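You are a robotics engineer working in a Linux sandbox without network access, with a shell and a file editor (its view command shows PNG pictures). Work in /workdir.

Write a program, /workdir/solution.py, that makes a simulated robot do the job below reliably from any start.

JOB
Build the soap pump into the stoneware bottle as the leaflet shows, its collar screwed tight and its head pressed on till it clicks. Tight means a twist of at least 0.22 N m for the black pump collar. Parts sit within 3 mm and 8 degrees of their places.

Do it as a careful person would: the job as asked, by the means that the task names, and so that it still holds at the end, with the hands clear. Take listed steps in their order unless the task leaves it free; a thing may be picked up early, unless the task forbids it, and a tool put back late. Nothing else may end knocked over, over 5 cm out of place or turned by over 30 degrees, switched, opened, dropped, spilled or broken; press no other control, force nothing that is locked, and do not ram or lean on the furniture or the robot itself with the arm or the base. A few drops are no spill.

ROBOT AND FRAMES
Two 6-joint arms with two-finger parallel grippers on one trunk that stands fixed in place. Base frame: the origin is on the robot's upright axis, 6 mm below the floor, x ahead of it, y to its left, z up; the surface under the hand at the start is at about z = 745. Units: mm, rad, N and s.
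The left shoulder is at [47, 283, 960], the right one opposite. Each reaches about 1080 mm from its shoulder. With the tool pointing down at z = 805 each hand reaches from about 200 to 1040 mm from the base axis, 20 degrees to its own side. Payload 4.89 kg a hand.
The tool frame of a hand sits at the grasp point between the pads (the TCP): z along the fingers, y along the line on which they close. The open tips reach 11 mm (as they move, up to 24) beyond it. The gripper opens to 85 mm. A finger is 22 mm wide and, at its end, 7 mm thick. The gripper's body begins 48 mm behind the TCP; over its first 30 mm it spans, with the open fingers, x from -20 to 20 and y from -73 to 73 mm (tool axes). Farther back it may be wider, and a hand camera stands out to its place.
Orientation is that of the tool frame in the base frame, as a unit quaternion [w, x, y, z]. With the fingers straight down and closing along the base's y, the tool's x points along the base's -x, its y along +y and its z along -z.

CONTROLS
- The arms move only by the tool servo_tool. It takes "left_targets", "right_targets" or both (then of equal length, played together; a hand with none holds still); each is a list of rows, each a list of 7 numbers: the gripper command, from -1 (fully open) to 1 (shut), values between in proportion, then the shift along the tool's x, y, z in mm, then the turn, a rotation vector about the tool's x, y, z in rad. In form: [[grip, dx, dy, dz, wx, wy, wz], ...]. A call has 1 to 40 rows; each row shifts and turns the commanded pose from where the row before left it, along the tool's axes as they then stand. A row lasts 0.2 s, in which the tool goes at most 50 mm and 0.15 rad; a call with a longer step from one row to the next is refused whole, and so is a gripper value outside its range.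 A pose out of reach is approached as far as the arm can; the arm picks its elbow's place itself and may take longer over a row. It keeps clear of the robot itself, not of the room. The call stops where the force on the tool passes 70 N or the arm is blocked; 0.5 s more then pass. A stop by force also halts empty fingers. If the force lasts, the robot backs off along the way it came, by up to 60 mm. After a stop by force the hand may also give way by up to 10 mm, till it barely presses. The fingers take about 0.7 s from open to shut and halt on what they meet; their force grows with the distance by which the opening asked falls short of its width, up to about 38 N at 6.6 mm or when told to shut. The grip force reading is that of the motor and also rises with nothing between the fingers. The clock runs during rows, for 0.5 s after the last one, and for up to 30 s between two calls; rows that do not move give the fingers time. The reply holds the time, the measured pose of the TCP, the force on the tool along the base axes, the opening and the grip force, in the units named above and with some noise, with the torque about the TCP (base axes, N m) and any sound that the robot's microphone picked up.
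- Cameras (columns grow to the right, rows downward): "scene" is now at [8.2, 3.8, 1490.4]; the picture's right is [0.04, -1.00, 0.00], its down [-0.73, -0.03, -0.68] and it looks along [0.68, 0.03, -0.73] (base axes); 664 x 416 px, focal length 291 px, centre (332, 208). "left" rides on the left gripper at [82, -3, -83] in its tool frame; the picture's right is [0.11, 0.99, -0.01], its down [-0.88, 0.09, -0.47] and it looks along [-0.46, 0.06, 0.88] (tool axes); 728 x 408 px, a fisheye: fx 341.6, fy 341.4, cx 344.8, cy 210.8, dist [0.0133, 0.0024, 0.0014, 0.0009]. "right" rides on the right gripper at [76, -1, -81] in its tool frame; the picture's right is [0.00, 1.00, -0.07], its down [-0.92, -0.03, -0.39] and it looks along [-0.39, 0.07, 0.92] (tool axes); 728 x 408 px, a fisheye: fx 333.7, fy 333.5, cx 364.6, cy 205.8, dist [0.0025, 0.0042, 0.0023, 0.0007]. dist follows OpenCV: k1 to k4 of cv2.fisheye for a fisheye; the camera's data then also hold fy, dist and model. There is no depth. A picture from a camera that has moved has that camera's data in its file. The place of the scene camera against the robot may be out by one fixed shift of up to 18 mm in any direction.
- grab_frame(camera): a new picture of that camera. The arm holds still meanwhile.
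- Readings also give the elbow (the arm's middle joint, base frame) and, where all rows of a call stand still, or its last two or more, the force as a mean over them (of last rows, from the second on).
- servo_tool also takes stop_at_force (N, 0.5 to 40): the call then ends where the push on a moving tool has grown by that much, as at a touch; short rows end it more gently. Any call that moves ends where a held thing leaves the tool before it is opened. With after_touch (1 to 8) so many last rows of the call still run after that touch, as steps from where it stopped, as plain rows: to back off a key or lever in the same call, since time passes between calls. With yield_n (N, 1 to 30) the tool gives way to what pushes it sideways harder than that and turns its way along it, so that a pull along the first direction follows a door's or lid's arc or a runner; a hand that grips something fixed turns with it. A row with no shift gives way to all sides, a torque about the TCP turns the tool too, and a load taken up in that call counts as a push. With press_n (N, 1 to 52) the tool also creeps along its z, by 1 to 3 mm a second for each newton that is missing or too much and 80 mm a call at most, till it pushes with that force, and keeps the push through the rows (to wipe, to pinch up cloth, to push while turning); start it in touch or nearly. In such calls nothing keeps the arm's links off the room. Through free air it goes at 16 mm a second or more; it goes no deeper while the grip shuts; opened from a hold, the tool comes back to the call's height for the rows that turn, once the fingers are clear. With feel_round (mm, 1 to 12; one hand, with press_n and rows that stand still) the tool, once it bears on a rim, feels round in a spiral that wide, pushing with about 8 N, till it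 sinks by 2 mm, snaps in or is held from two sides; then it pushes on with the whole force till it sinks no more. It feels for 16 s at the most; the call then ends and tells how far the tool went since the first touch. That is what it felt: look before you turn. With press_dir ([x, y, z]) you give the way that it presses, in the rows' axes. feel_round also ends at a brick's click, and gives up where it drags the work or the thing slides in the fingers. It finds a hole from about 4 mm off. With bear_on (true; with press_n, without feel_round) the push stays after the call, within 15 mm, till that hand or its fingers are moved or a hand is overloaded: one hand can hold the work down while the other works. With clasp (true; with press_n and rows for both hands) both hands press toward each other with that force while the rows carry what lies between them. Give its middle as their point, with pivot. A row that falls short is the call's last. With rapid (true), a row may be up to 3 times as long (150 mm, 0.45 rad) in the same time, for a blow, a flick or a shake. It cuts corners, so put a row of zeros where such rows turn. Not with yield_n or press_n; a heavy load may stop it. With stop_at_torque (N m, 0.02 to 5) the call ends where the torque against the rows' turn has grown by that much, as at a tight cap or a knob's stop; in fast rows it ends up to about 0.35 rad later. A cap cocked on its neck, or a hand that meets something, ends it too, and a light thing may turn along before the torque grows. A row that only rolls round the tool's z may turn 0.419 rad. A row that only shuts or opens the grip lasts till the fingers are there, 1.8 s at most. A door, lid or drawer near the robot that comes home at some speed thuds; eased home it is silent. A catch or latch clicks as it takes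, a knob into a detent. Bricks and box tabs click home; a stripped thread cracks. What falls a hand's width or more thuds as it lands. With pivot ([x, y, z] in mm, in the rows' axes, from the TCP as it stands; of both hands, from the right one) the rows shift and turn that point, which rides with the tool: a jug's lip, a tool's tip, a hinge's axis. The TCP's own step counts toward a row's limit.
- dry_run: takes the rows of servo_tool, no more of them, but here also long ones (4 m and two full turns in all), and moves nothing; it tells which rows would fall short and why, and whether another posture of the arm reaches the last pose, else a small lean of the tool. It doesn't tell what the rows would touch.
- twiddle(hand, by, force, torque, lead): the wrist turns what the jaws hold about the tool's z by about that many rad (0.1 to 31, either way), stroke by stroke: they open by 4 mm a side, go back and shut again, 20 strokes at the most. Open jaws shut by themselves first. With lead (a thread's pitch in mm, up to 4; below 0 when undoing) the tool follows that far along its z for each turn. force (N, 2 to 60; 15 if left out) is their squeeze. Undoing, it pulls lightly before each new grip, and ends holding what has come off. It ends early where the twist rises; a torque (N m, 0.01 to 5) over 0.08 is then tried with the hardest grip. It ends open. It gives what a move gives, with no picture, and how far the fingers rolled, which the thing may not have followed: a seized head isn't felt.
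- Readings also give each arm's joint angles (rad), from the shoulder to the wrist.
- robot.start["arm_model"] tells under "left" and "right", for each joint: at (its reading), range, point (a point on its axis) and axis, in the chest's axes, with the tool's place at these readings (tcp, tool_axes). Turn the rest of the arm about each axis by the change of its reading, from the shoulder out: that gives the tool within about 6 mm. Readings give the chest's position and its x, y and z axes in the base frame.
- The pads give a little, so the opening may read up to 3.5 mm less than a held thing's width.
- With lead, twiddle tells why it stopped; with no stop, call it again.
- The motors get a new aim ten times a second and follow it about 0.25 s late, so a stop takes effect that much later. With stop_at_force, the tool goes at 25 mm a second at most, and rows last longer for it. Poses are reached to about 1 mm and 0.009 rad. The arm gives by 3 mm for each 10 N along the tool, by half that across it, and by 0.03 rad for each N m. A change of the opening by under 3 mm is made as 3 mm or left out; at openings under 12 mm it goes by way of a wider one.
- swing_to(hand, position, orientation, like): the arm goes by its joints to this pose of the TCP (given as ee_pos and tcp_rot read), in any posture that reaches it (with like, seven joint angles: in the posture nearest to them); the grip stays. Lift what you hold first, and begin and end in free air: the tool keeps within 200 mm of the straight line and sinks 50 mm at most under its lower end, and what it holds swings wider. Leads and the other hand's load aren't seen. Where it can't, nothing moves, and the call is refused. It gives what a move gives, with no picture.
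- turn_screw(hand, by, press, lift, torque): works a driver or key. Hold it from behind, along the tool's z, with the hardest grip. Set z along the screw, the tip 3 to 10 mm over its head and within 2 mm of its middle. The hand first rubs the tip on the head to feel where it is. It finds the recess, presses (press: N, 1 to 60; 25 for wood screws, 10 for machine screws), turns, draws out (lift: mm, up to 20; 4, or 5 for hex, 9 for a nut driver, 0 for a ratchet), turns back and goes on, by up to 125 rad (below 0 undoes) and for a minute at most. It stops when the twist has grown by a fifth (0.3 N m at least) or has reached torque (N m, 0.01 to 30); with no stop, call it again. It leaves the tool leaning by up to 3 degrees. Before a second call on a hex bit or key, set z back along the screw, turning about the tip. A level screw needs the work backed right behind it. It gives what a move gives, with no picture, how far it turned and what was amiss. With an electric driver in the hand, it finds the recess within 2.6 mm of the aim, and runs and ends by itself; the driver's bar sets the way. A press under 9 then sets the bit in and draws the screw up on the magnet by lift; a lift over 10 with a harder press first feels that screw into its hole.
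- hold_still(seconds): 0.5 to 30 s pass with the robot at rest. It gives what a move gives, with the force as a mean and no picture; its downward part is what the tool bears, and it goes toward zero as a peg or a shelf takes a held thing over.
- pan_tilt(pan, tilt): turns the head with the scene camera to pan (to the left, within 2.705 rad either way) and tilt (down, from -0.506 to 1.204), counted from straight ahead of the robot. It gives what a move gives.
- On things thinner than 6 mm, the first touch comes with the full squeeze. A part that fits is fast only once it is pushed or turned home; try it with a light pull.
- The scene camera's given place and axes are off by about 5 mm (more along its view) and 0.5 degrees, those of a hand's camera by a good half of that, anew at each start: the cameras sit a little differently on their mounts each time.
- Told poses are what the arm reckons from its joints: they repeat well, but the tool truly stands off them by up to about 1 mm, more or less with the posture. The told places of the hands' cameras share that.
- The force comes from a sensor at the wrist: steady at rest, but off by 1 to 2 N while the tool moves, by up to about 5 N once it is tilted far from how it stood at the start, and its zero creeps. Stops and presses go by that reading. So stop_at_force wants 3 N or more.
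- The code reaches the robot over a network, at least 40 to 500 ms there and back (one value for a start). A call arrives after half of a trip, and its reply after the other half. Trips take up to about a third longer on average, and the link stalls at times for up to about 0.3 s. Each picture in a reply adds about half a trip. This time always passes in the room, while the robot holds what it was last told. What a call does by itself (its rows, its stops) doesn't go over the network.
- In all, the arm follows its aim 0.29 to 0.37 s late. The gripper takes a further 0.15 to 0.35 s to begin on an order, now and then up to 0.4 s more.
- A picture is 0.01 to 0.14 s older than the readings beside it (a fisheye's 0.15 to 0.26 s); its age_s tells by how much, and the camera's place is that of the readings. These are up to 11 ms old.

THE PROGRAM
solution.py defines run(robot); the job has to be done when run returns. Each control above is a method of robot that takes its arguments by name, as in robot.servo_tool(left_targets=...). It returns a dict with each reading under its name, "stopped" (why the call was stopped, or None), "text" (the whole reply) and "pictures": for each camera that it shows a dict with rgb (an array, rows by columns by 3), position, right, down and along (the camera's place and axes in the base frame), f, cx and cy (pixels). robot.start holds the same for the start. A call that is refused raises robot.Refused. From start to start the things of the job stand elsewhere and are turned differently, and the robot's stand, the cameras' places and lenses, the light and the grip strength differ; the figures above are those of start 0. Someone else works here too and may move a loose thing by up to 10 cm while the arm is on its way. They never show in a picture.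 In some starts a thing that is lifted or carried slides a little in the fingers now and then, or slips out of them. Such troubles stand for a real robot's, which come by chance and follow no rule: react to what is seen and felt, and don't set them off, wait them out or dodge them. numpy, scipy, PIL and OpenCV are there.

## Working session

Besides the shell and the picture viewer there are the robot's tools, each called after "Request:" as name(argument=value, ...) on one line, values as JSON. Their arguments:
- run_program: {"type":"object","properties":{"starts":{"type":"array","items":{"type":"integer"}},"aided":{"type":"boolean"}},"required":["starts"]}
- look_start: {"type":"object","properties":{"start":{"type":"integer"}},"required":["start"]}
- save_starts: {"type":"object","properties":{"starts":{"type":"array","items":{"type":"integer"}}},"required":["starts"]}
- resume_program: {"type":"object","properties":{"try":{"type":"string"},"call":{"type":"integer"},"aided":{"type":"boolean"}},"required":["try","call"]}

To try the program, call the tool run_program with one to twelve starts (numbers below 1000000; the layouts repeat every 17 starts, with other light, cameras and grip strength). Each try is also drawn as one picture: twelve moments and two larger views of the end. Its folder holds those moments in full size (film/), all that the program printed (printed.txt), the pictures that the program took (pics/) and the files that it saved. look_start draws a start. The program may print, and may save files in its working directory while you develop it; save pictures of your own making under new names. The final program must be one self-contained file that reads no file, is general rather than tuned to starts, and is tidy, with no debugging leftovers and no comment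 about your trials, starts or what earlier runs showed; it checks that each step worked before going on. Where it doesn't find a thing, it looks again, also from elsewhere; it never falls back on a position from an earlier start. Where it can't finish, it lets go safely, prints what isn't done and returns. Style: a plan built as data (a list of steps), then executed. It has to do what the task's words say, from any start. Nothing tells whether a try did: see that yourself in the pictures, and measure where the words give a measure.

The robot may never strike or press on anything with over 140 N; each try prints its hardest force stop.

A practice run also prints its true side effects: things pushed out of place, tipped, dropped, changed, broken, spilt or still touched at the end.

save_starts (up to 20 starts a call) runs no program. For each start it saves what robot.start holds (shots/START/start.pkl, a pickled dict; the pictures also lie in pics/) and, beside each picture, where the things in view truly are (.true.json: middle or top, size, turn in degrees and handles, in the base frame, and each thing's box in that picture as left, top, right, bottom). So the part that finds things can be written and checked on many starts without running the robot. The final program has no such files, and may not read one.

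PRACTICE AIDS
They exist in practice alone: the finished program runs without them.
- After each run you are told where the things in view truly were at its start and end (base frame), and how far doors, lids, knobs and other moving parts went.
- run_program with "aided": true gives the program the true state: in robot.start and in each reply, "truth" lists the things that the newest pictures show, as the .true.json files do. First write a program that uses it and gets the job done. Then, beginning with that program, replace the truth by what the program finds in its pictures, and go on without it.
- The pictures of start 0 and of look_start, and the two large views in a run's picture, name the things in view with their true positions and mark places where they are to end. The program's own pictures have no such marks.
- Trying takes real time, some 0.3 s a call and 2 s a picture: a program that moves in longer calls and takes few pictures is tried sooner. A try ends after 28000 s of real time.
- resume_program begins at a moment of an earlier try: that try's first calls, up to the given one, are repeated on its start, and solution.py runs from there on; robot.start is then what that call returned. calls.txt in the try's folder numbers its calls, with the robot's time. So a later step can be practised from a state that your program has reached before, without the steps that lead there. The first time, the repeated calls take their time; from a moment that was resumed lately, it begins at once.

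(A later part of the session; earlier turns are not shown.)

View /workdir/dev/m.png

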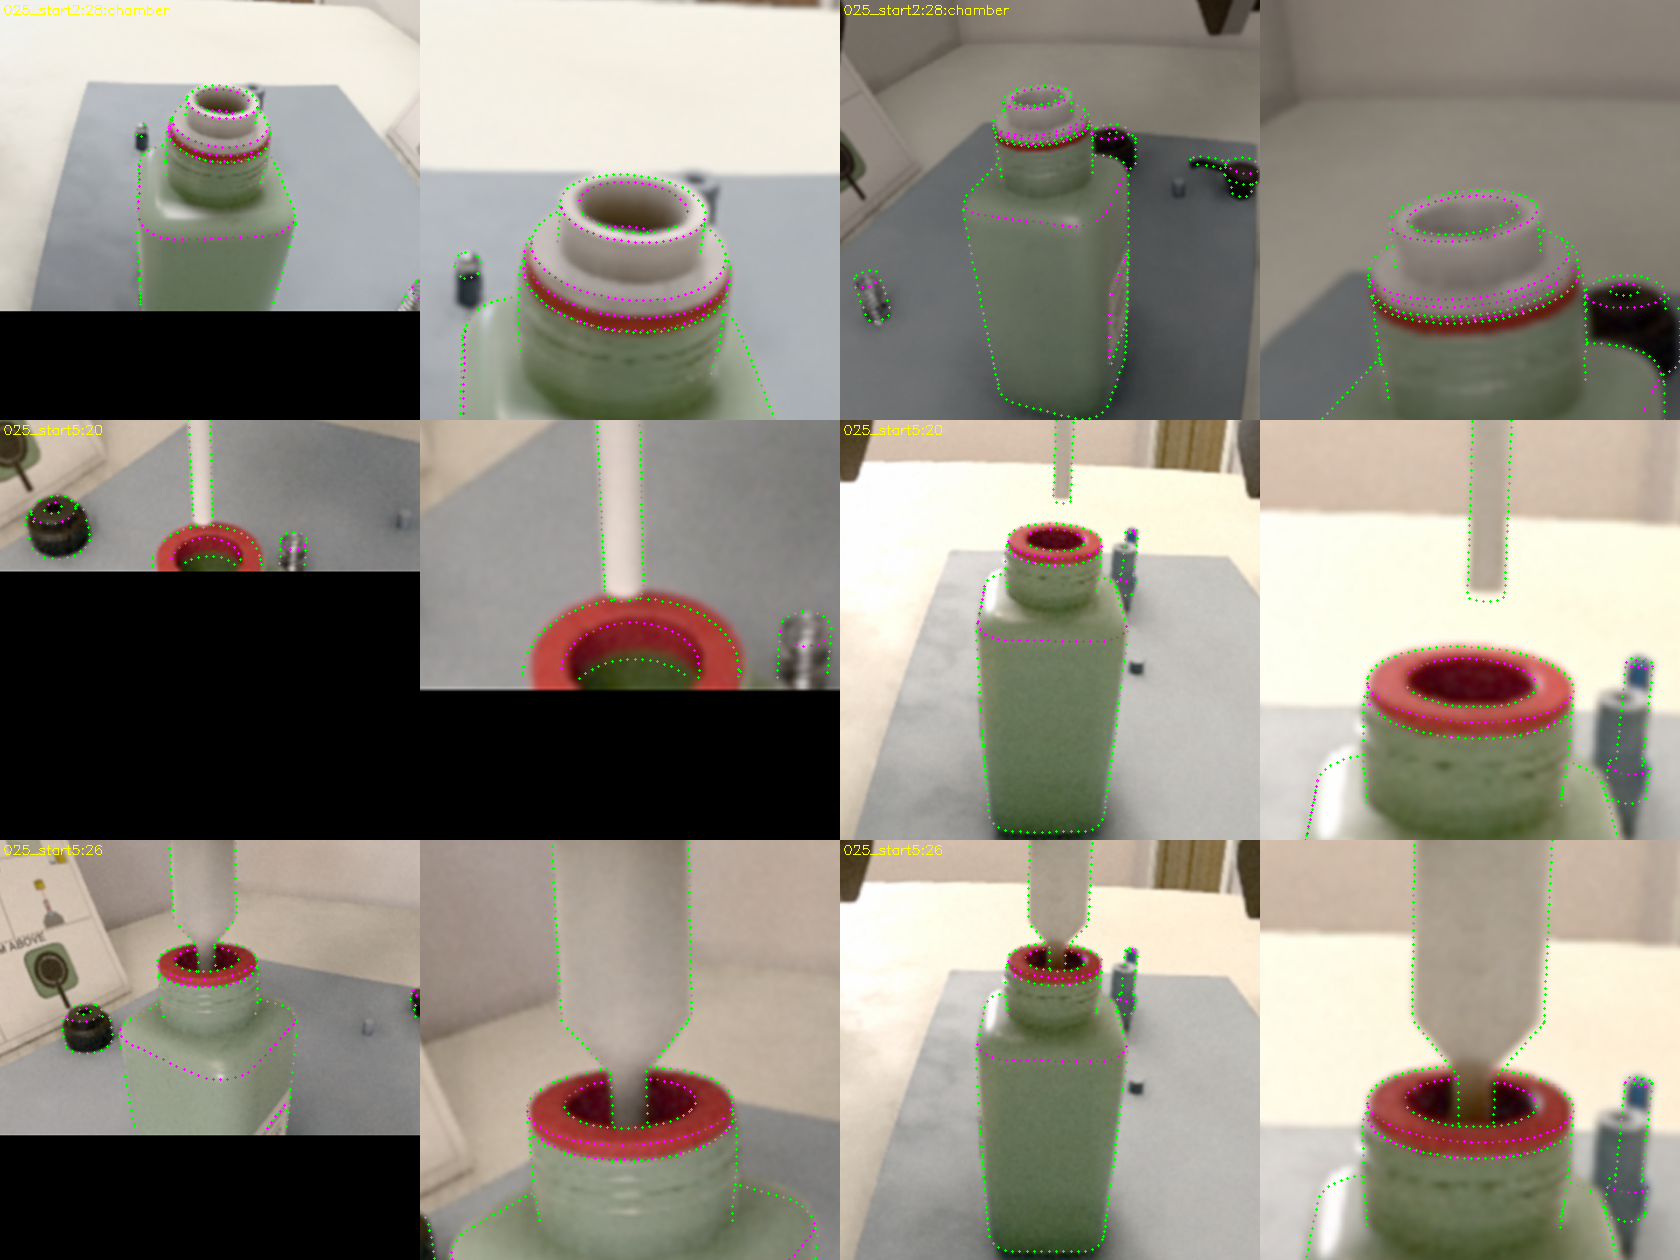

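```bash
cd /workdir && ls src dev runs | head -100 && wc -l src/* && cat mk.sh && cat src/a_geometry.py src/b_shapes.py
```

```text
dev:
ba.py
core.py
data.py
ed.py
exp1.py
geo.py
lib0.py
m.png
m2.png
main1.py
main2.py
main3.py
main4.py
main5.py
main6.py
mont.py
ov.py
refine.py
sc0.png
sc1.png
sc2.png
sheet.py
showlog.py
t1.py
t10.py
t11.py
t12.py
t13.py
t14.py
t15.py
t16.py
t17.py
t2.py
t3.py
t4.py
t5.py
t6.py
t7.py
t8.py
t9.py
wrap.py

runs:
002_start4
003_start4
006_start6
007_start5
008_start5
009_start22
010_start22
010_start39
011_start39
012_start39
013_start39
014_start39
015_start5
016_start5
017_start5
018_start5
019_start5
020_start5
021_start5
022_start5
023_start5
024_start0
024_start1
024_start10
024_start11
024_start12
024_start2
024_start3
024_start4
024_start6
024_start7
024_start8
024_start9
025_start2
025_start5

src:
a_geometry.py
b_shapes.py
c_sight.py
d_arm.py
e_room.py
f_find.py
g_ways.py
h_steps.py
i_plan.py
  133 src/a_geometry.py
  167 src/b_shapes.py
  268 src/c_sight.py
  186 src/d_arm.py
  147 src/e_room.py
  230 src/f_find.py
  130 src/g_ways.py
  352 src/h_steps.py
   53 src/i_plan.py
 1666 total
#!/bin/bash
cd /workdir
if [ "$1" = final ]; then cat src/*.py > solution.py; else cat src/*.py dev/wrap.py $1 > solution.py; fi
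python -c "import solution" && wc -l solution.py
"""Build the soap pump into the stoneware bottle, as its leaflet shows.

Units are mm, rad and N, and places are in the base frame unless said otherwise.
"""
import re
from copy import copy
from dataclasses import dataclass, replace
from functools import cached_property, lru_cache
from itertools import chain, islice, product

import cv2
import numpy as np
from numpy.lib.stride_tricks import sliding_window_view
from scipy.spatial.transform import Rotation

# ---------------------------------------------------------------- geometry

X, Y, Z = np.eye(3)
DEG = np.pi / 180


def norm(v):
    return np.linalg.norm(v, axis=-1)


def dot(a, b):
    return (a * b).sum(-1)


def unit(v):
    v = np.asarray(v, float)
    return v / np.maximum(norm(v), 1e-12)[..., None]


def turn(vector):
    """The rotation matrix of a rotation vector."""
    return cv2.Rodrigues(np.asarray(vector, float))[0]


def turn_vector(matrix):
    return Rotation.from_matrix(matrix).as_rotvec()


def angle_between(a, b):
    return np.arctan2(norm(np.cross(a, b)), np.dot(a, b))


def turn_onto(a, b):
    """The least rotation that takes direction a to direction b."""
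    return turn(unit(np.cross(a, b)) * angle_between(a, b))


def wrap(angle):
    return (angle + np.pi) % (2 * np.pi) - np.pi


def azimuth(v):
    return np.arctan2(v[1], v[0])


def heading(angle):
    return np.stack([np.cos(angle), np.sin(angle), np.zeros_like(angle)], -1)


def axes_from(z, x):
    """Axes with the given z, and with their x as near to the given one as it can be."""
    z = unit(z)
    y = np.cross(z, x)
    if norm(y) < 1e-6:
        y = np.cross(z, np.eye(3)[np.argmin(abs(z))])
    y = unit(y)
    return np.column_stack([np.cross(y, z), y, z])


def lattice(*axes):
    """All points with these coordinates, as a list."""
    return np.stack(np.meshgrid(*axes, indexing='ij'), -1).reshape(-1, len(axes)).astype(float)


def span(reach, step):
    count = int(reach / step)
    return np.arange(-count, count + 1) * step


class Pose:
    """A place p with axes R (as columns)."""

    def __init__(self, p=(0, 0, 0), R=np.eye(3)):
        self.p, self.R = np.array(p, float), np.array(R, float)
        self.x, self.y, self.z = self.R.T

    def __matmul__(self, other):
        return Pose(self.outward(other.p), self.R @ other.R)

    def inverse(self):
        return Pose(-self.p @ self.R, self.R.T)

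    def outward(self, points):
        return np.asarray(points) @ self.R.T + self.p

    def inward(self, points):
        return (np.asarray(points) - self.p) @ self.R

    def shifted(self, by):
        return Pose(self.p + by, self.R)

    def nudged(self, change):
        """Shifted by change[:3] and turned by change[3:], both in its own axes."""
        return self @ Pose(change[:3], turn(change[3:]))


@dataclass
class Block:
    """A box whose upright edges are rounded; with the full radius it is a cylinder."""
    pose: Pose
    half: tuple
    radius: float = 0.0

    def distance(self, points):
        q = abs(self.pose.inward(points)) - self.half
        a, b, up = q[..., 0] + self.radius, q[..., 1] + self.radius, q[..., 2]
        side = np.hypot(a.clip(0), b.clip(0)) + np.maximum(a, b).clip(max=0) - self.radius
        return np.hypot(side.clip(0), up.clip(0)) + np.maximum(side, up).clip(max=0)


def box(pose, low, high):
    return Block(pose @ Pose(np.add(low, high) / 2), np.subtract(high, low) / 2)


def cylinder(pose, low, high, radius):
    return Block(pose @ Pose(Z * (low + high) / 2), (radius, radius, (high - low) / 2), radius)


# ---------------------------------------------------------------- shapes

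class Mesh:
    """A surface of quads. Each loft is a closed run of rings: up the outside, down the inside."""

    def __init__(self, *lofts):
        self.lofts = lofts
        edges, faces = [], []
        for a in lofts:
            b, d = np.roll(a, -1, 1), np.roll(a, -1, 0)
            c = np.roll(b, -1, 0)
            normal, middle = unit(np.cross(c - a, d - b).round(6)), (a + b + c + d) / 4
            faces += [np.stack(corners, 2).reshape(-1, 3, 3) for corners in ((a, b, c), (a, c, d))]
            for end, axis in ((b, 0), (d, 1)):
                beside = np.roll(normal, 1, axis)
                convex = (dot(middle - (a + end) / 2, beside) < -1e-6) & (norm(normal) > 0.5)
                edges.append(np.stack([a, end, normal, beside], 2)[convex & (norm(end - a) > 1e-6)])
        self.starts, self.ends, self.left, self.right = np.vstack(edges).transpose(1, 0, 2)
        self.sharp = dot(self.left, self.right) < np.cos(50 * DEG)
        faces = np.vstack(faces)
        self.faces = faces[norm(np.cross(faces[:, 1] - faces[:, 0], faces[:, 2] - faces[:, 0])) > 1e-6]
        self.middle = (self.starts.min(0) + self.starts.max(0)) / 2
        self.radius = norm(self.starts - self.middle).max()

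    def squashed(self, share):
        return Mesh(*(loft * (1, share, 1) for loft in self.lofts))

    def edges_from(self, eye, spacing):
        """Points spread over the edges that face the eye: where they are, the way of their edge,
        the way out of the body, and whether they lie on its outline."""
        facing = [dot(eye - self.starts, side) > 0 for side in (self.left, self.right)]
        outline = facing[0] != facing[1]
        chosen = np.flatnonzero(outline | facing[0] & self.sharp)
        lengths = norm(unit(self.starts[chosen] - eye) - unit(self.ends[chosen] - eye))
        marks = np.cumsum([0, *lengths])
        place = np.interp(np.arange(spacing / 2, marks[-1], spacing), marks, np.arange(len(marks)))
        i = chosen[place.astype(int)]
        along = self.ends[i] - self.starts[i]
        return self.starts[i] + along * (place % 1)[:, None], unit(along), self.left[i] + self.right[i], outline[i]

    def hides(self, eye, points, slack=1.5):
        """Which points lie behind the body, by more than the slack, as seen from the eye."""
        rays, hidden = points - eye, np.zeros(len(points), bool)
        near = norm(np.cross(unit(rays), self.middle - eye)) < self.radius
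        if near.any():
            corners = (self.faces - eye).astype(np.float32)
            duals = np.cross(np.roll(corners, -1, 1), np.roll(corners, -2, 1))
            volumes = dot(duals[:, 0], corners[:, 0])
            duals = duals[volumes < -1] / volumes[volumes < -1, None, None]
            rays = (rays - slack * unit(rays))[near].T.astype(np.float32)
            a, b, c = (duals[:, k] @ rays for k in range(3))
            hidden[near] = ((a >= 0) & (b >= 0) & (c >= 0) & (a + b + c > 1)).any(0)
        return hidden


def circle(count):
    return heading((np.arange(count) + 0.5) * 2 * np.pi / count)


def turned_loft(profile, count=32):
    """Rings of (height, radius), or squares of (height, half width, radius of the corners)."""
    ring = circle(count)
    return np.array([ring * p[-1] + np.sign(ring) * (p[1] - p[-1]) + Z * p[0] for p in profile])


def box_loft(low, high):
    cube = np.sign(turned_loft(((-1, 0), (-1, 1), (1, 1), (1, 0)), 4))
    return np.add(low, (cube + 1) / 2 * np.subtract(high, low))


def tube_loft(path, radius):
    path = np.array(path, float)
    rings = [p + radius * circle(12) @ axes_from(way, Y).T for p, way in zip(path, np.gradient(path, axis=0))]
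    return np.array([0 * rings[0] + path[0], *rings, 0 * rings[0] + path[-1]])


# A part's frame sits in the middle of its foot, with z up its axis as it is built in, and x
# toward its label or nozzle. The board's sits in the middle of its top, with x toward the leaflet.
# Sizes are nominal: their common scale is measured on the board.

BOARD_HALF, BOARD_THICKNESS = np.array([150.0, 320.0]), 9.0
PEGS = ((-85, 190, 5.5, 14), (10, 200, 9.8, 56), (10, 110, 5, 10), (10, -110, 12.8, 8), (-85, -200, 4.7, 12.3))
NOZZLE, NOZZLE_RADIUS = ((13, 0, 18.7), (37.5, 0, 18), (47, 0, 12.8)), 3.4
LABEL = ((28.75, -16, 30), (28.95, 16, 72.5))
PROFILES = {      # up the outside, then down the inside
    'bottle': (((0, 26.8, 10.5), (2.4, 28.8, 12.5), (110, 28.8, 12.5), (112.9, 28.2, 12.8), (116.8, 17.8),
                (121, 17.8), (124, 18.3), (136.7, 18.3), (137.8, 17.6)),
               ((137.8, 14.4), (136.8, 13.4), (110, 13.4), (110, 0), (0, 0))),
    'seal': (((0, 13.2), (7, 13.2), (7, 18), (9.8, 18)), ((9.8, 11.5), (0, 11.7))),
    'chamber': (((0, 3.1), (71.6, 3.1), (82, 11.1), (124, 11.1), (124, 17), (127, 17), (127, 12.4), (135, 12.4)),
                ((135, 9.3), (95, 9), (95, 0), (0, 0))),
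    'ball': (tuple((5.5 - 5.5 * np.cos(a), 5.5 * np.sin(a)) for a in np.linspace(0, np.pi, 15)), ()),
    'spring': (((0, 8.2), (28, 8.2)), ((28, 0), (0, 0))),
    'piston': (((0, 8.3), (13, 8.3), (13, 5.3), (57.5, 5.3)), ((57.5, 2.7), (13, 2.7), (13, 0), (0, 0))),
    'collar': (((0, 22.1), (20, 22.1), (21, 21.1), (21, 16), (29.2, 16), (30.2, 14.7)),
               ((30.2, 6.2), (20, 6.2), (20, 19.5), (0, 19.5))),
    'sleeve': (((0, 9.9), (0.6, 10.5), (15.8, 10.5)), ((15.8, 6.05), (0, 6.05))),
    'head': (((0, 8.5), (14.9, 8.5), (14.9, 14.7), (22.4, 14.7), (24, 13.8)), ((24, 0), (14, 0), (14, 5.6), (0, 5.6))),
}


class Shape:
    """A part's form at its true size: as a mesh to see it, as blocks and points to keep clear."""

    def __init__(self, name, scale):
        outside, inside = ([np.array(p, float) * scale for p in run] for run in PROFILES[name])
        lofts = [turned_loft(outside + inside)]
        self.height = outside[-1][0]
        self.blocks = [Block(Pose(Z * (a[0] + b[0]) / 2), (wide[1], wide[1], (b[0] - a[0]) / 2), wide[-1])
                       for a, b in zip(outside, outside[1:]) if b[0] > a[0]
                       for wide in [a if a[1] > b[1] else b]]
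        if name == 'ball':
            self.blocks = [cylinder(Pose(), 0, self.height, self.height / 2)]
        if name == 'head':
            lofts.append(tube_loft(NOZZLE, NOZZLE_RADIUS) * scale)
            self.blocks.append(box(Pose(), lofts[1].min((0, 1)), lofts[1].max((0, 1))))
        if name == 'bottle':
            lofts.append(box_loft(*LABEL) * scale)
        rings = turned_loft(outside, 16)
        runs = [np.linspace(a, b, int((b - a)[0, 2] / 10) + 2) for a, b in zip(rings, rings[1:])]
        self.points = np.unique(np.vstack([run.reshape(-1, 3) for run in runs + lofts[1:]]), axis=0)
        self.mesh = Mesh(*lofts)


@dataclass(frozen=True)
class Part:
    """How a part looks, how it is held and where it goes. Lengths are nominal, angles in degrees."""
    tint: str
    rests: tuple                # the tilts at which it can lie on a flat top, the handiest first
    bulk: float                 # how far up it its bulk is
    grips: tuple                # how far up it it can be taken, and its width there; it is set in by the first
    depth: float = 0            # how far the finger tips reach past that place
    onto: str = None            # the part with whose top it is lined up
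    seat: float = 0             # its foot's height over the bottle's, once it is home
    let_go: tuple = ()          # the least and the most of that height at which it is let go
    push: float = 0             # the force with which it is set in
    lean: float = 45            # how far the hand may lean from its axis for that
    entries: tuple = (0,)       # how far up it are the places that have to find the opening
    soft: bool = False          # it squashes in the grip
    faced: bool = False         # it has a front, which has to face the right way
    sunk: bool = False          # it ends out of sight inside the chamber

    @property
    def width(self):
        return self.grips[0][1]


PARTS = {
    'bottle': Part('green', (0,), bulk=60, grips=((60, 57.6),), faced=True),
    'seal': Part('red', (0, 180), bulk=6, grips=((8.4, 36),), depth=4,
                 onto='bottle', seat=130.8, let_go=(133, 138.3), push=5, lean=0, soft=True),
    'chamber': Part('white', (83.6,), bulk=114, grips=((125.5, 33.6), (108, 22.2), (90, 22.2), (58, 6.2)), depth=5,
                    onto='seal', seat=16.6, let_go=(30, 48), push=15, lean=90, entries=(0, 72)),
    'ball': Part('steel', (0,), bulk=5.5, grips=((5.5, 11),), depth=2.7,
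                 onto='chamber', seat=96.2, let_go=(147, 151.5), push=4, lean=10, sunk=True),
    'spring': Part('steel', (0, 90), bulk=14, grips=((22, 16.4),), depth=5,
                   onto='chamber', seat=102.5, let_go=(137, 145), push=6, sunk=True),
    'piston': Part('blue', (0, 94), bulk=24, grips=((48, 10.7),), depth=9,
                   onto='chamber', seat=130.5, let_go=(129, 146), push=12),
    'collar': Part('black', (0, 90, 180), bulk=14, grips=((14, 44.6),), depth=7,
                   onto='piston', seat=125.4, let_go=(130, 137), push=10),
    'sleeve': Part('yellow', (0, 90), bulk=8, grips=((11, 21),), depth=5,
                   onto='piston', seat=155.4, let_go=(154, 170), push=8),
    'head': Part('black', (0, 67, -67, 180), bulk=17, grips=((19, 29.8),), depth=6,
                 onto='piston', seat=172.4, let_go=(172, 185), push=18, faced=True),
}
```

```bash
cd /workdir && cat src/c_sight.py src/d_arm.py
```

```text
# ---------------------------------------------------------------- pictures, and fitting shapes to them

def blur(image, sigma):
    return cv2.GaussianBlur(image, (0, 0), sigma)


def sample(image, pixels):
    """The image's values at these (column, row) places; zero outside of it."""
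    flat = np.asarray(pixels, np.float32).reshape(1, -1, 2)
    values = [cv2.remap(image, flat[:, i:i + 32000], None, cv2.INTER_LINEAR)[0]
              for i in range(0, flat.shape[1], 32000)]
    return np.concatenate(values or [[]]).reshape(np.shape(pixels)[:-1] + image.shape[2:])


def ramp(value, low, high):
    return np.clip((value - low) / (high - low), 0, 1)


NO_GIVE = (0,) * 7
FLAT_GIVE = (2, 2, 0.02, 0, 0, 0.2, 0)
FREE_GIVE = (2, 2, 2, 0.2, 0.2, 0.2, 0)


@dataclass(eq=False)
class Body:
    """A mesh at a place. A fit may shift and turn it (base axes) and resize it by about its give."""
    mesh: Mesh
    pose: Pose
    give: tuple = NO_GIVE
    tint: str = None
    size: float = 1.0

    @property
    def middle(self):
        return self.pose.outward(self.mesh.middle * self.size)

    def hides(self, eye, points):
        return self.mesh.hides(self.pose.inward(eye) / self.size, self.pose.inward(points) / self.size)

    def nudge(self, change):
        middle, rotation = self.middle, turn(change[3:6])
        self.pose = Pose(middle + change[:3] + rotation @ (self.pose.p - middle), rotation @ self.pose.R)
        self.size *= 1 + change[6]


def told_pose(picture):
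    axes = np.column_stack([picture[k] for k in ('right', 'down', 'along')])
    return Pose(picture['position'], Rotation.from_matrix(axes).as_matrix())


class Camera:
    """Where a camera sits on what carries it: as the robot tells it, and as it is found to."""
    give = (4, 4, 4, 0.3 * DEG, 0.3 * DEG, 0.3 * DEG, 0)

    def __init__(self, carrier, picture):
        self.told_mount = self.mount = carrier.inverse() @ told_pose(picture)

    def nudge(self, change):
        self.mount = self.mount.nudged(change[:6])


class View:
    """A picture, with the place that it was taken from and the bodies that may block it."""
    give = (0.5, 0.5, 0.5, 0, 0, 0, 0)

    def __init__(self, picture, camera, blockers=()):
        self.camera, self.blockers = camera, list(blockers)
        self.carrier = told_pose(picture) @ camera.told_mount.inverse()
        self.focal = np.array([picture['f'], picture.get('fy', picture['f'])])
        self.centre = np.array([picture['cx'], picture['cy']])
        self.bulge = [*picture['dist'][::-1], 1] if picture.get('model') == 'fisheye' else None
        self.rgb = blur(np.asarray(picture['rgb'], np.float32), 0.7)
        self.grey = np.median(self.rgb[::8, ::8], (0, 1)) + 1
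        self.tints = {}

    @property
    def pose(self):
        return self.carrier @ self.camera.mount

    def nudge(self, change):
        self.carrier = self.carrier.shifted(change[:3])

    def unblocked(self):
        view = copy(self)
        view.blockers = []
        return view

    def project(self, points):
        v = self.pose.inward(points)
        if self.bulge is None:
            return self.centre + self.focal * v[..., :2] / v[..., 2:].clip(1)
        off = norm(v[..., :2]).clip(1e-9)
        angle = np.arctan2(off, v[..., 2])
        return self.centre + self.focal * v[..., :2] * (angle * np.polyval(self.bulge, angle.clip(0, 1.3) ** 2) / off)[..., None]

    def frames(self, pixels):
        inside = (pixels > 3) & (pixels < np.array(self.rgb.shape[1::-1]) - 4)
        return inside.all(-1) & (norm((pixels - self.centre) / self.focal) < (1.0 if self.bulge else 9))

    def shows(self, points, bodies=()):
        """Which points are in the picture and not hidden by the hands or these bodies."""
        seen, eye = self.frames(self.project(points)), self.pose.p
        for body in [*self.blockers, *bodies]:
            seen[seen] = ~body.hides(eye, points[seen])
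        return seen

    def pixel_size(self, point):
        return norm(point - self.pose.p) / self.focal[0]

    def balance(self, points):
        """Take the colour of these points as plain grey."""
        seen = points[self.shows(points)]
        if len(seen) > 20:
            self.grey = np.median(sample(self.rgb, self.project(seen)), 0) + 1
            self.tints.clear()

    @cached_property
    def grain(self):
        """For each pixel, its edge's direction (as cosine and sine of twice the angle) times its clarity."""
        gx, gy = (cv2.Sobel(self.rgb, -1, *way, scale=1 / 8) for way in ((1, 0), (0, 1)))
        xx, xy, yy = (blur((a * b).mean(2), 0.8) for a, b in ((gx, gx), (gx, gy), (gy, gy)))
        return np.dstack([xx - yy, 2 * xy]) / (xx + yy + faint_slope(self.rgb) ** 2)[..., None]

    def tint(self, name):
        """For each pixel, from 0 to 1, how much it looks like a thing of this tint."""
        if name not in self.tints:
            self.tints[name] = tint_of(name, self.rgb / self.grey).astype(np.float32)
        return self.tints[name]


def surroundings(light, width):
    return cv2.medianBlur((light * 70).clip(0, 255).astype(np.uint8), width).astype(np.float32) / 70


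def tint_of(name, rgb):
    """The colours are given as multiples of the board's."""
    light = rgb.mean(2)
    if name == 'black':
        return ramp(light, 0.65, 0.4)
    if name == 'dark':
        return ramp(np.log(light + 0.05), 0.3, -1.0)
    if name == 'white':
        return ramp(light / surroundings(light, 81).clip(0.7, 1.4), 1.05, 1.4)
    if name == 'steel':
        ground = surroundings(light, 11)
        return ramp(blur(abs(light - ground) / (ground + 0.3), 1.5), 0.03, 0.1)
    red, green, blue = np.log(rgb + 0.12).transpose(2, 0, 1)
    if name == 'red':
        return ramp(red - green, 0.3, 0.6)
    if name == 'yellow':
        return ramp(np.minimum(red, green) - blue, 0.35, 0.7)
    if name == 'blue':
        return ramp(blue - red, 0.25, 0.55)
    return ramp(np.minimum(green - red + 0.02, green - blue), 0.02, 0.08)


def faint_slope(rgb):
    """The change of colour per pixel that only just counts as an edge."""
    return 1.5 + 0.025 * rgb.mean(-1)


class Trace:
    """Points on the edges of a body that a view should show."""

    def __init__(self, view, body, others=(), spacing=2.0):
        eye = body.pose.inward(view.pose.p) / body.size
        points, along, out, outline = body.mesh.edges_from(eye, spacing / view.focal[0])
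        along, out = along @ body.pose.R.T, out @ body.pose.R.T
        places = body.pose.outward(points * body.size)
        own = ~body.hides(view.pose.p, places)
        seen = own.copy()
        seen[own] = view.shows(places[own], [b for b in others if b is not body])
        self.view, self.body, self.share = view, body, seen.sum() / max(1, own.sum())
        self.points, self.outline, places = points[seen], outline[seen], places[seen]
        self.pixels = view.project(places)
        self.tangents = unit(view.project(places + 0.1 * along[seen]) - self.pixels)
        normals = self.tangents[:, ::-1] * (1, -1)
        self.normals = normals * np.sign(dot(normals, view.project(places + 0.1 * out[seen]) - self.pixels))[:, None]

    def places(self):
        return self.body.pose.outward(self.points * self.body.size)

    def score_map(self, reach):
        """How well the picture agrees, summed over the points, for each shift in whole pixels."""
        def windows(image, pixels):
            pad = [(reach + 8,) * 2] * 2 + [(0, 0)] * (image.ndim - 2)
            u, v = np.rint(pixels).astype(int).T + 8
            return sliding_window_view(np.pad(image, pad), (2 * reach + 1,) * 2, (0, 1))[v, u]

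        nx, ny = self.normals.T.astype(np.float32)
        scores = np.einsum('nkij,kn->ij', windows(self.view.grain, self.pixels), np.array([nx * nx - ny * ny, 2 * nx * ny]))
        if self.body.tint:
            pixels, normals = self.pixels[self.outline], self.normals[self.outline]
            inner, outer = (windows(self.view.tint(self.body.tint), pixels + k * normals).sum(0) for k in (-2, 2))
            scores = (scores + inner - outer) / 2
        return scores

    def edges(self, spread):
        """For each point: how many pixels outward the picture's edge lies, and how sure that is."""
        pixels = self.view.project(self.places())
        steps = span(2.5 * spread + 2, 0.5)
        line = pixels[:, None] + steps[:, None] * self.normals[:, None]
        colours = sum(sample(self.view.rgb, line + k * self.tangents[:, None]) for k in (-1, 0, 1)) / 3
        slope = norm(np.gradient(colours, 0.5, axis=1)) / np.sqrt(3)
        before, here, after = slope[:, :-2], slope[:, 1:-1], slope[:, 2:]
        offsets = steps[1:-1] + 0.25 * (after - before) / (2 * here - before - after).clip(1e-6)
        weights = (here > before) * (here >= after) * here ** 2 / (here ** 2 + (2 * faint_slope(colours[:, 1:-1])) ** 2)
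        weights *= here / slope.max(1, keepdims=True).clip(1e-6)
        if self.body.tint:
            inner, outer = (sample(self.view.tint(self.body.tint), line[:, 1:-1] + k * self.normals[:, None]) for k in (-2, 2))
            weights *= np.where(self.outline[:, None], (0.15 + inner - 0.6 * outer).clip(0.05, 1), 0.6)
        weights *= np.exp(-0.5 * (offsets.clip(-99, 99) / spread) ** 2)
        total = weights.sum(1)
        return dot(weights, offsets) / total.clip(1e-9), total / (total + 0.15)


def match(body, views, shifts, others=()):
    """For each shift of the body, from about 0 to 1, how well the views show it there."""
    total, count = np.zeros(len(shifts)), 0.0
    for view in views:
        spacing = max(1.5, body.mesh.radius / view.pixel_size(body.middle) / 20)
        trace = Trace(view, body, others, spacing)
        if trace.share > 0.15:
            moves = view.project(body.middle + shifts) - view.project(body.middle)
            reach = min(int(abs(moves).max()) + 2, 60)
            total += sample(trace.score_map(reach), moves + reach) * trace.share / len(trace.points)
            count += trace.share
    return total / max(count, 0.4)


def fit(sightings, others=(), spreads=(3, 2, 1.3, 0.9), loose=()):
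    """Move the bodies till their edges lie on those in the pictures. The sightings are pairs of a
    view and a body; loose views and cameras move too. Returns how well each body is borne out."""
    sightings = list(sightings)
    things = list(dict.fromkeys([body for _, body in sightings] + list(loose)))
    slot = {thing: slice(7 * i, 7 * i + 7) for i, thing in enumerate(things)}
    give = np.concatenate([thing.give for thing in things])
    moved = np.zeros(len(give))
    for spread in spreads:
        traces = [Trace(view, body, [*others, *(b for v, b in sightings if v is view)],
                        max(1.5, body.mesh.radius / view.pixel_size(body.middle) / 40)) for view, body in sightings]
        traces = [trace for trace in traces if len(trace.points)]
        for _ in range(3):
            stiffness, pull = np.eye(len(give)), -moved
            support = {body: [] for _, body in sightings}
            for trace in traces:
                view, body, places = trace.view, trace.body, trace.places()
                offsets, weights = trace.edges(spread)
                support[body] += list(weights)
                way = np.stack([dot(view.project(places + a / 2) - view.project(places - a / 2), trace.normals)
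                                for a in (X, Y, Z)], 1)
                rows = np.zeros((len(places), len(give)))
                rows[:, slot[body]] = np.c_[way, np.cross(places - body.middle, way), dot(places - body.pose.p, way)]
                if view in slot:
                    rows[:, slot[view]][:, :3] = -way
                if view.camera in slot:
                    eye = view.pose
                    rows[:, slot[view.camera]][:, :6] = -np.c_[way @ eye.R, np.cross(places - eye.p, way) @ eye.R]
                rows *= give
                stiffness = stiffness + (rows.T * weights) @ rows
                pull = pull + (rows.T * weights) @ offsets
            step = np.linalg.solve(stiffness, pull)
            moved += step
            for thing in things:
                thing.nudge((step * give)[slot[thing]])
    return {body: np.sum(weights) / max(len(weights), 25) for body, weights in support.items()}


# ---------------------------------------------------------------- the arms

FULL_OPENING = 85.0
PAD_HALF_WIDTH = 11.0


class Trouble(Exception):
    """A step did not work out."""


class Slip(Trouble):
    """A part has left the fingers."""


@dataclass
class Hold:
    """A part in a hand: its pose in the tool frame, how far up it it is pinched, and its width there."""
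    name: str
    pose: Pose
    height: float
    width: float


def tip_reach(opening):
    """How far the finger tips stand beyond the TCP: they swing on links of 57 mm."""
    return np.sqrt(57.2 ** 2 - (opening / 2 - 6.2) ** 2) - 32.6


def hand_boxes(opening):
    """Boxes (low corner, high corner) in the tool frame that hold the gripper and its camera."""
    tip, y = tip_reach(opening), opening / 2
    finger = np.array([
        [(-PAD_HALF_WIDTH, y, tip - 38), (PAD_HALF_WIDTH, y + 7.5, tip)],
        [(-8, y + 7.5, tip - 38), (8, y + 13.5, tip - 6)],
        [(-19.5, y - 1, tip - 55), (19.5, y + 16, tip - 37)],
        [(-15, y + 16, tip - 62), (15, y + 34, tip - 42)],
        [(-20, min(y - 1, 30), -96), (20, 66 + opening / 12, tip - 55)]])
    mirrored = np.sort(finger * (1, -1, 1), axis=1)
    body = np.array([
        [(-20, -36, -100), (20, 36, -47)],
        [(-56, -19, -122), (-28, 19, -82)],
        [(36, -18, -128), (101, 18, -82)]])
    return np.vstack([finger, mirrored, body])


def box_points(box, spacing):
    """Points on the faces of a box."""
    counts = np.ceil((box[1] - box[0]) / spacing).astype(int) + 1
    grid = np.stack(np.meshgrid(*[np.linspace(0, 1, n) for n in counts]), -1).reshape(-1, 3)
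    return box[0] + grid[((grid == 0) | (grid == 1)).any(1)] * (box[1] - box[0])


def hand_points(opening):
    return np.vstack([box_points(box, 6 if box[0, 2] > -30 else 14) for box in hand_boxes(opening)])


class Arm:
    """One arm: its readings, its reach and its moves."""

    def __init__(self, robot, side):
        self.robot, self.side = robot, side
        start = robot.start
        chest = Pose(start['chest position'], np.transpose(start['chest axes']))
        model = start['arm_model'][side]
        base, shoulder, _, elbow, wrist1, wrist2, _ = chest.outward(model['point'])
        across, flange_axis = chest.R @ model['axis'][1], chest.R @ model['axis'][6]
        tcp = chest.outward(model['tcp'])
        self.base = base
        self.offsets = [(q - base) @ across for q in (shoulder, elbow, wrist2)]
        self.upper = norm(np.cross(elbow - shoulder, across))
        self.fore = norm(np.cross(wrist1 - elbow, across))
        self.wrist = norm(np.cross(tcp - wrist2, flange_axis))
        self.tool = abs((tcp - wrist2) @ flange_axis)
        self.roll_limit = model['range'][6][1] - 0.1
        self.sign = np.sign(base[1])
        self.parking = self.rolled(np.array([520, 330 * self.sign - 70, 1080]), -Z, 0)
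        self.load, self.clicked = None, False
        self.read(start)
        self.asked_opening = min(self.opening, FULL_OPENING)
        self.camera = Camera(self.pose, start['pictures'][side])

    def read(self, reply):
        w, x, y, z = reply[self.side + '_tcp_rot']
        self.pose = Pose(reply[self.side + '_ee_pos'], Rotation.from_quat([x, y, z, w]).as_matrix())
        self.opening = reply[self.side + '_width']
        self.force = np.array(reply[self.side + '_ft_force'])
        self.torque = np.array(reply[self.side + '_wrist_torque'])
        self.clicked |= bool(re.search(r'heard:.*(snap|click)', reply['text']))
        if self.load and self.opening < 3:
            name, self.load = self.load.name, None
            raise Slip(f'the {name} has left the fingers')
        return reply

    # -- reach

    def wrist_axes(self, p, z):
        """For the TCP at p with the fingers along z: the elbow's axis, the middle wrist joint's."""
        out = p - self.tool * z - self.base
        swing = azimuth(out) - np.arcsin(np.clip(self.offsets[2] / norm(out[:2]), -1, 1))
        across = heading(swing + np.pi / 2)
        return across, unit(np.cross(z, across))

    def roll(self, pose):
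        """How far the last joint is turned from its middle at this pose."""
        _, ahead = self.wrist_axes(pose.p, pose.z)
        return np.arctan2(ahead @ pose.y, -ahead @ pose.x)

    def rolled(self, p, z, roll):
        _, ahead = self.wrist_axes(p, z)
        return Pose(p, axes_from(z, -ahead) @ turn(Z * roll))

    def links(self, pose):
        """Spheres (x, y, z, radius) that hold the arm at this pose; None if it can't get there."""
        across, ahead = self.wrist_axes(pose.p, pose.z)
        wrist3 = pose.p - self.tool * pose.z
        wrist2 = wrist3 - self.wrist * ahead
        stretch = wrist2 - self.offsets[2] * across - self.base
        length = norm(stretch)
        if not 220 < length < self.upper + self.fore - 8 or abs(across @ pose.z) > 0.88:
            return None
        bend = np.arccos((self.upper ** 2 + length ** 2 - self.fore ** 2) / (2 * self.upper * length))
        elbow = self.base + turn(-bend * across) @ stretch * self.upper / length
        inner, outer = self.offsets[0] * across, self.offsets[1] * across
        wrist1 = self.base + stretch + outer
        capsules = [(pose.p - 125 * pose.z, wrist3 - 25 * pose.z, 41),
                    (wrist3, wrist2 - 25 * ahead, 47),
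                    (wrist2, wrist1 - 25 * unit(inner), 48),
                    (wrist1, elbow + outer, 50),
                    (elbow + outer, elbow + inner, 72),
                    (elbow + inner, self.base + inner, 65)]
        return np.array([(*c, r) for a, b, r in capsules
                         for c in np.linspace(a, b, int(norm(b - a) / (0.7 * r)) + 2)])

    def reaches(self, pose):
        return self.links(pose) is not None and abs(self.roll(pose)) < self.roll_limit

    def between(self, a, b, step, turn_step):
        """Poses from a (left out) to b that keep the last joint within its range."""
        roll_a, roll_b = self.roll(a), self.roll(b)
        lean = unit(np.cross(a.z, b.z)) * angle_between(a.z, b.z)
        count = max(1, int(np.ceil(norm(b.p - a.p) / step)))
        while True:
            poses = [self.rolled(a.p + t * (b.p - a.p), turn(t * lean) @ a.z, roll_a + t * (roll_b - roll_a))
                     for t in np.linspace(0, 1, count + 1)]
            most = max(norm(turn_vector(u.R.T @ v.R)) for u, v in zip(poses, poses[1:]))
            if most <= turn_step:
                return poses[1:]
            count = int(count * most / turn_step) + 1

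    # -- moves

    def rest(self):
        self.read(self.robot.hold_still(seconds=0.5))

    def servo(self, steps, **options):
        """Play rows of shifts and turns. Returns whether they ran without a stop."""
        grip = 1 - 2 * self.asked_opening / FULL_OPENING
        rows = [[float(v) for v in (grip, *step)] for step in steps]
        stopped = self.read(self.robot.servo_tool(**{self.side + '_targets': rows}, **options))['stopped']
        if stopped and self.load:
            self.rest()
        return not stopped

    def follow(self, waypoints, step=35.0, turn_step=0.14, **options):
        """Go through the waypoints. Returns whether the arm got there without a stop."""
        poses = [self.pose]
        for waypoint in waypoints:
            poses += self.between(poses[-1], waypoint, step, turn_step)
        changes = [a.inverse() @ b for a, b in zip(poses, poses[1:])]
        steps = [(*c.p, *turn_vector(c.R)) for c in changes]
        return all(self.servo(steps[i:i + 40], **options) for i in range(0, len(steps), 40))

    def feel(self, goal, force=5.0, step=1.5):
        """Go slowly toward the goal until a touch. Returns whether the arm got there."""
        return self.follow([goal], step=step, turn_step=0.05, stop_at_force=force)

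    def back_off(self, way, distance):
        """Go this far along a way, or as far as the arm reaches."""
        goals = (self.pose.shifted(way * d) for d in np.arange(distance, 0, -5.0))
        return self.follow([next(filter(self.reaches, goals), self.pose)], step=8)

    def set_jaws(self, opening):
        self.asked_opening = float(np.clip(opening, 0, FULL_OPENING))
        if abs(self.opening - self.asked_opening) > 1:
            self.servo(np.zeros((3, 6)))
```

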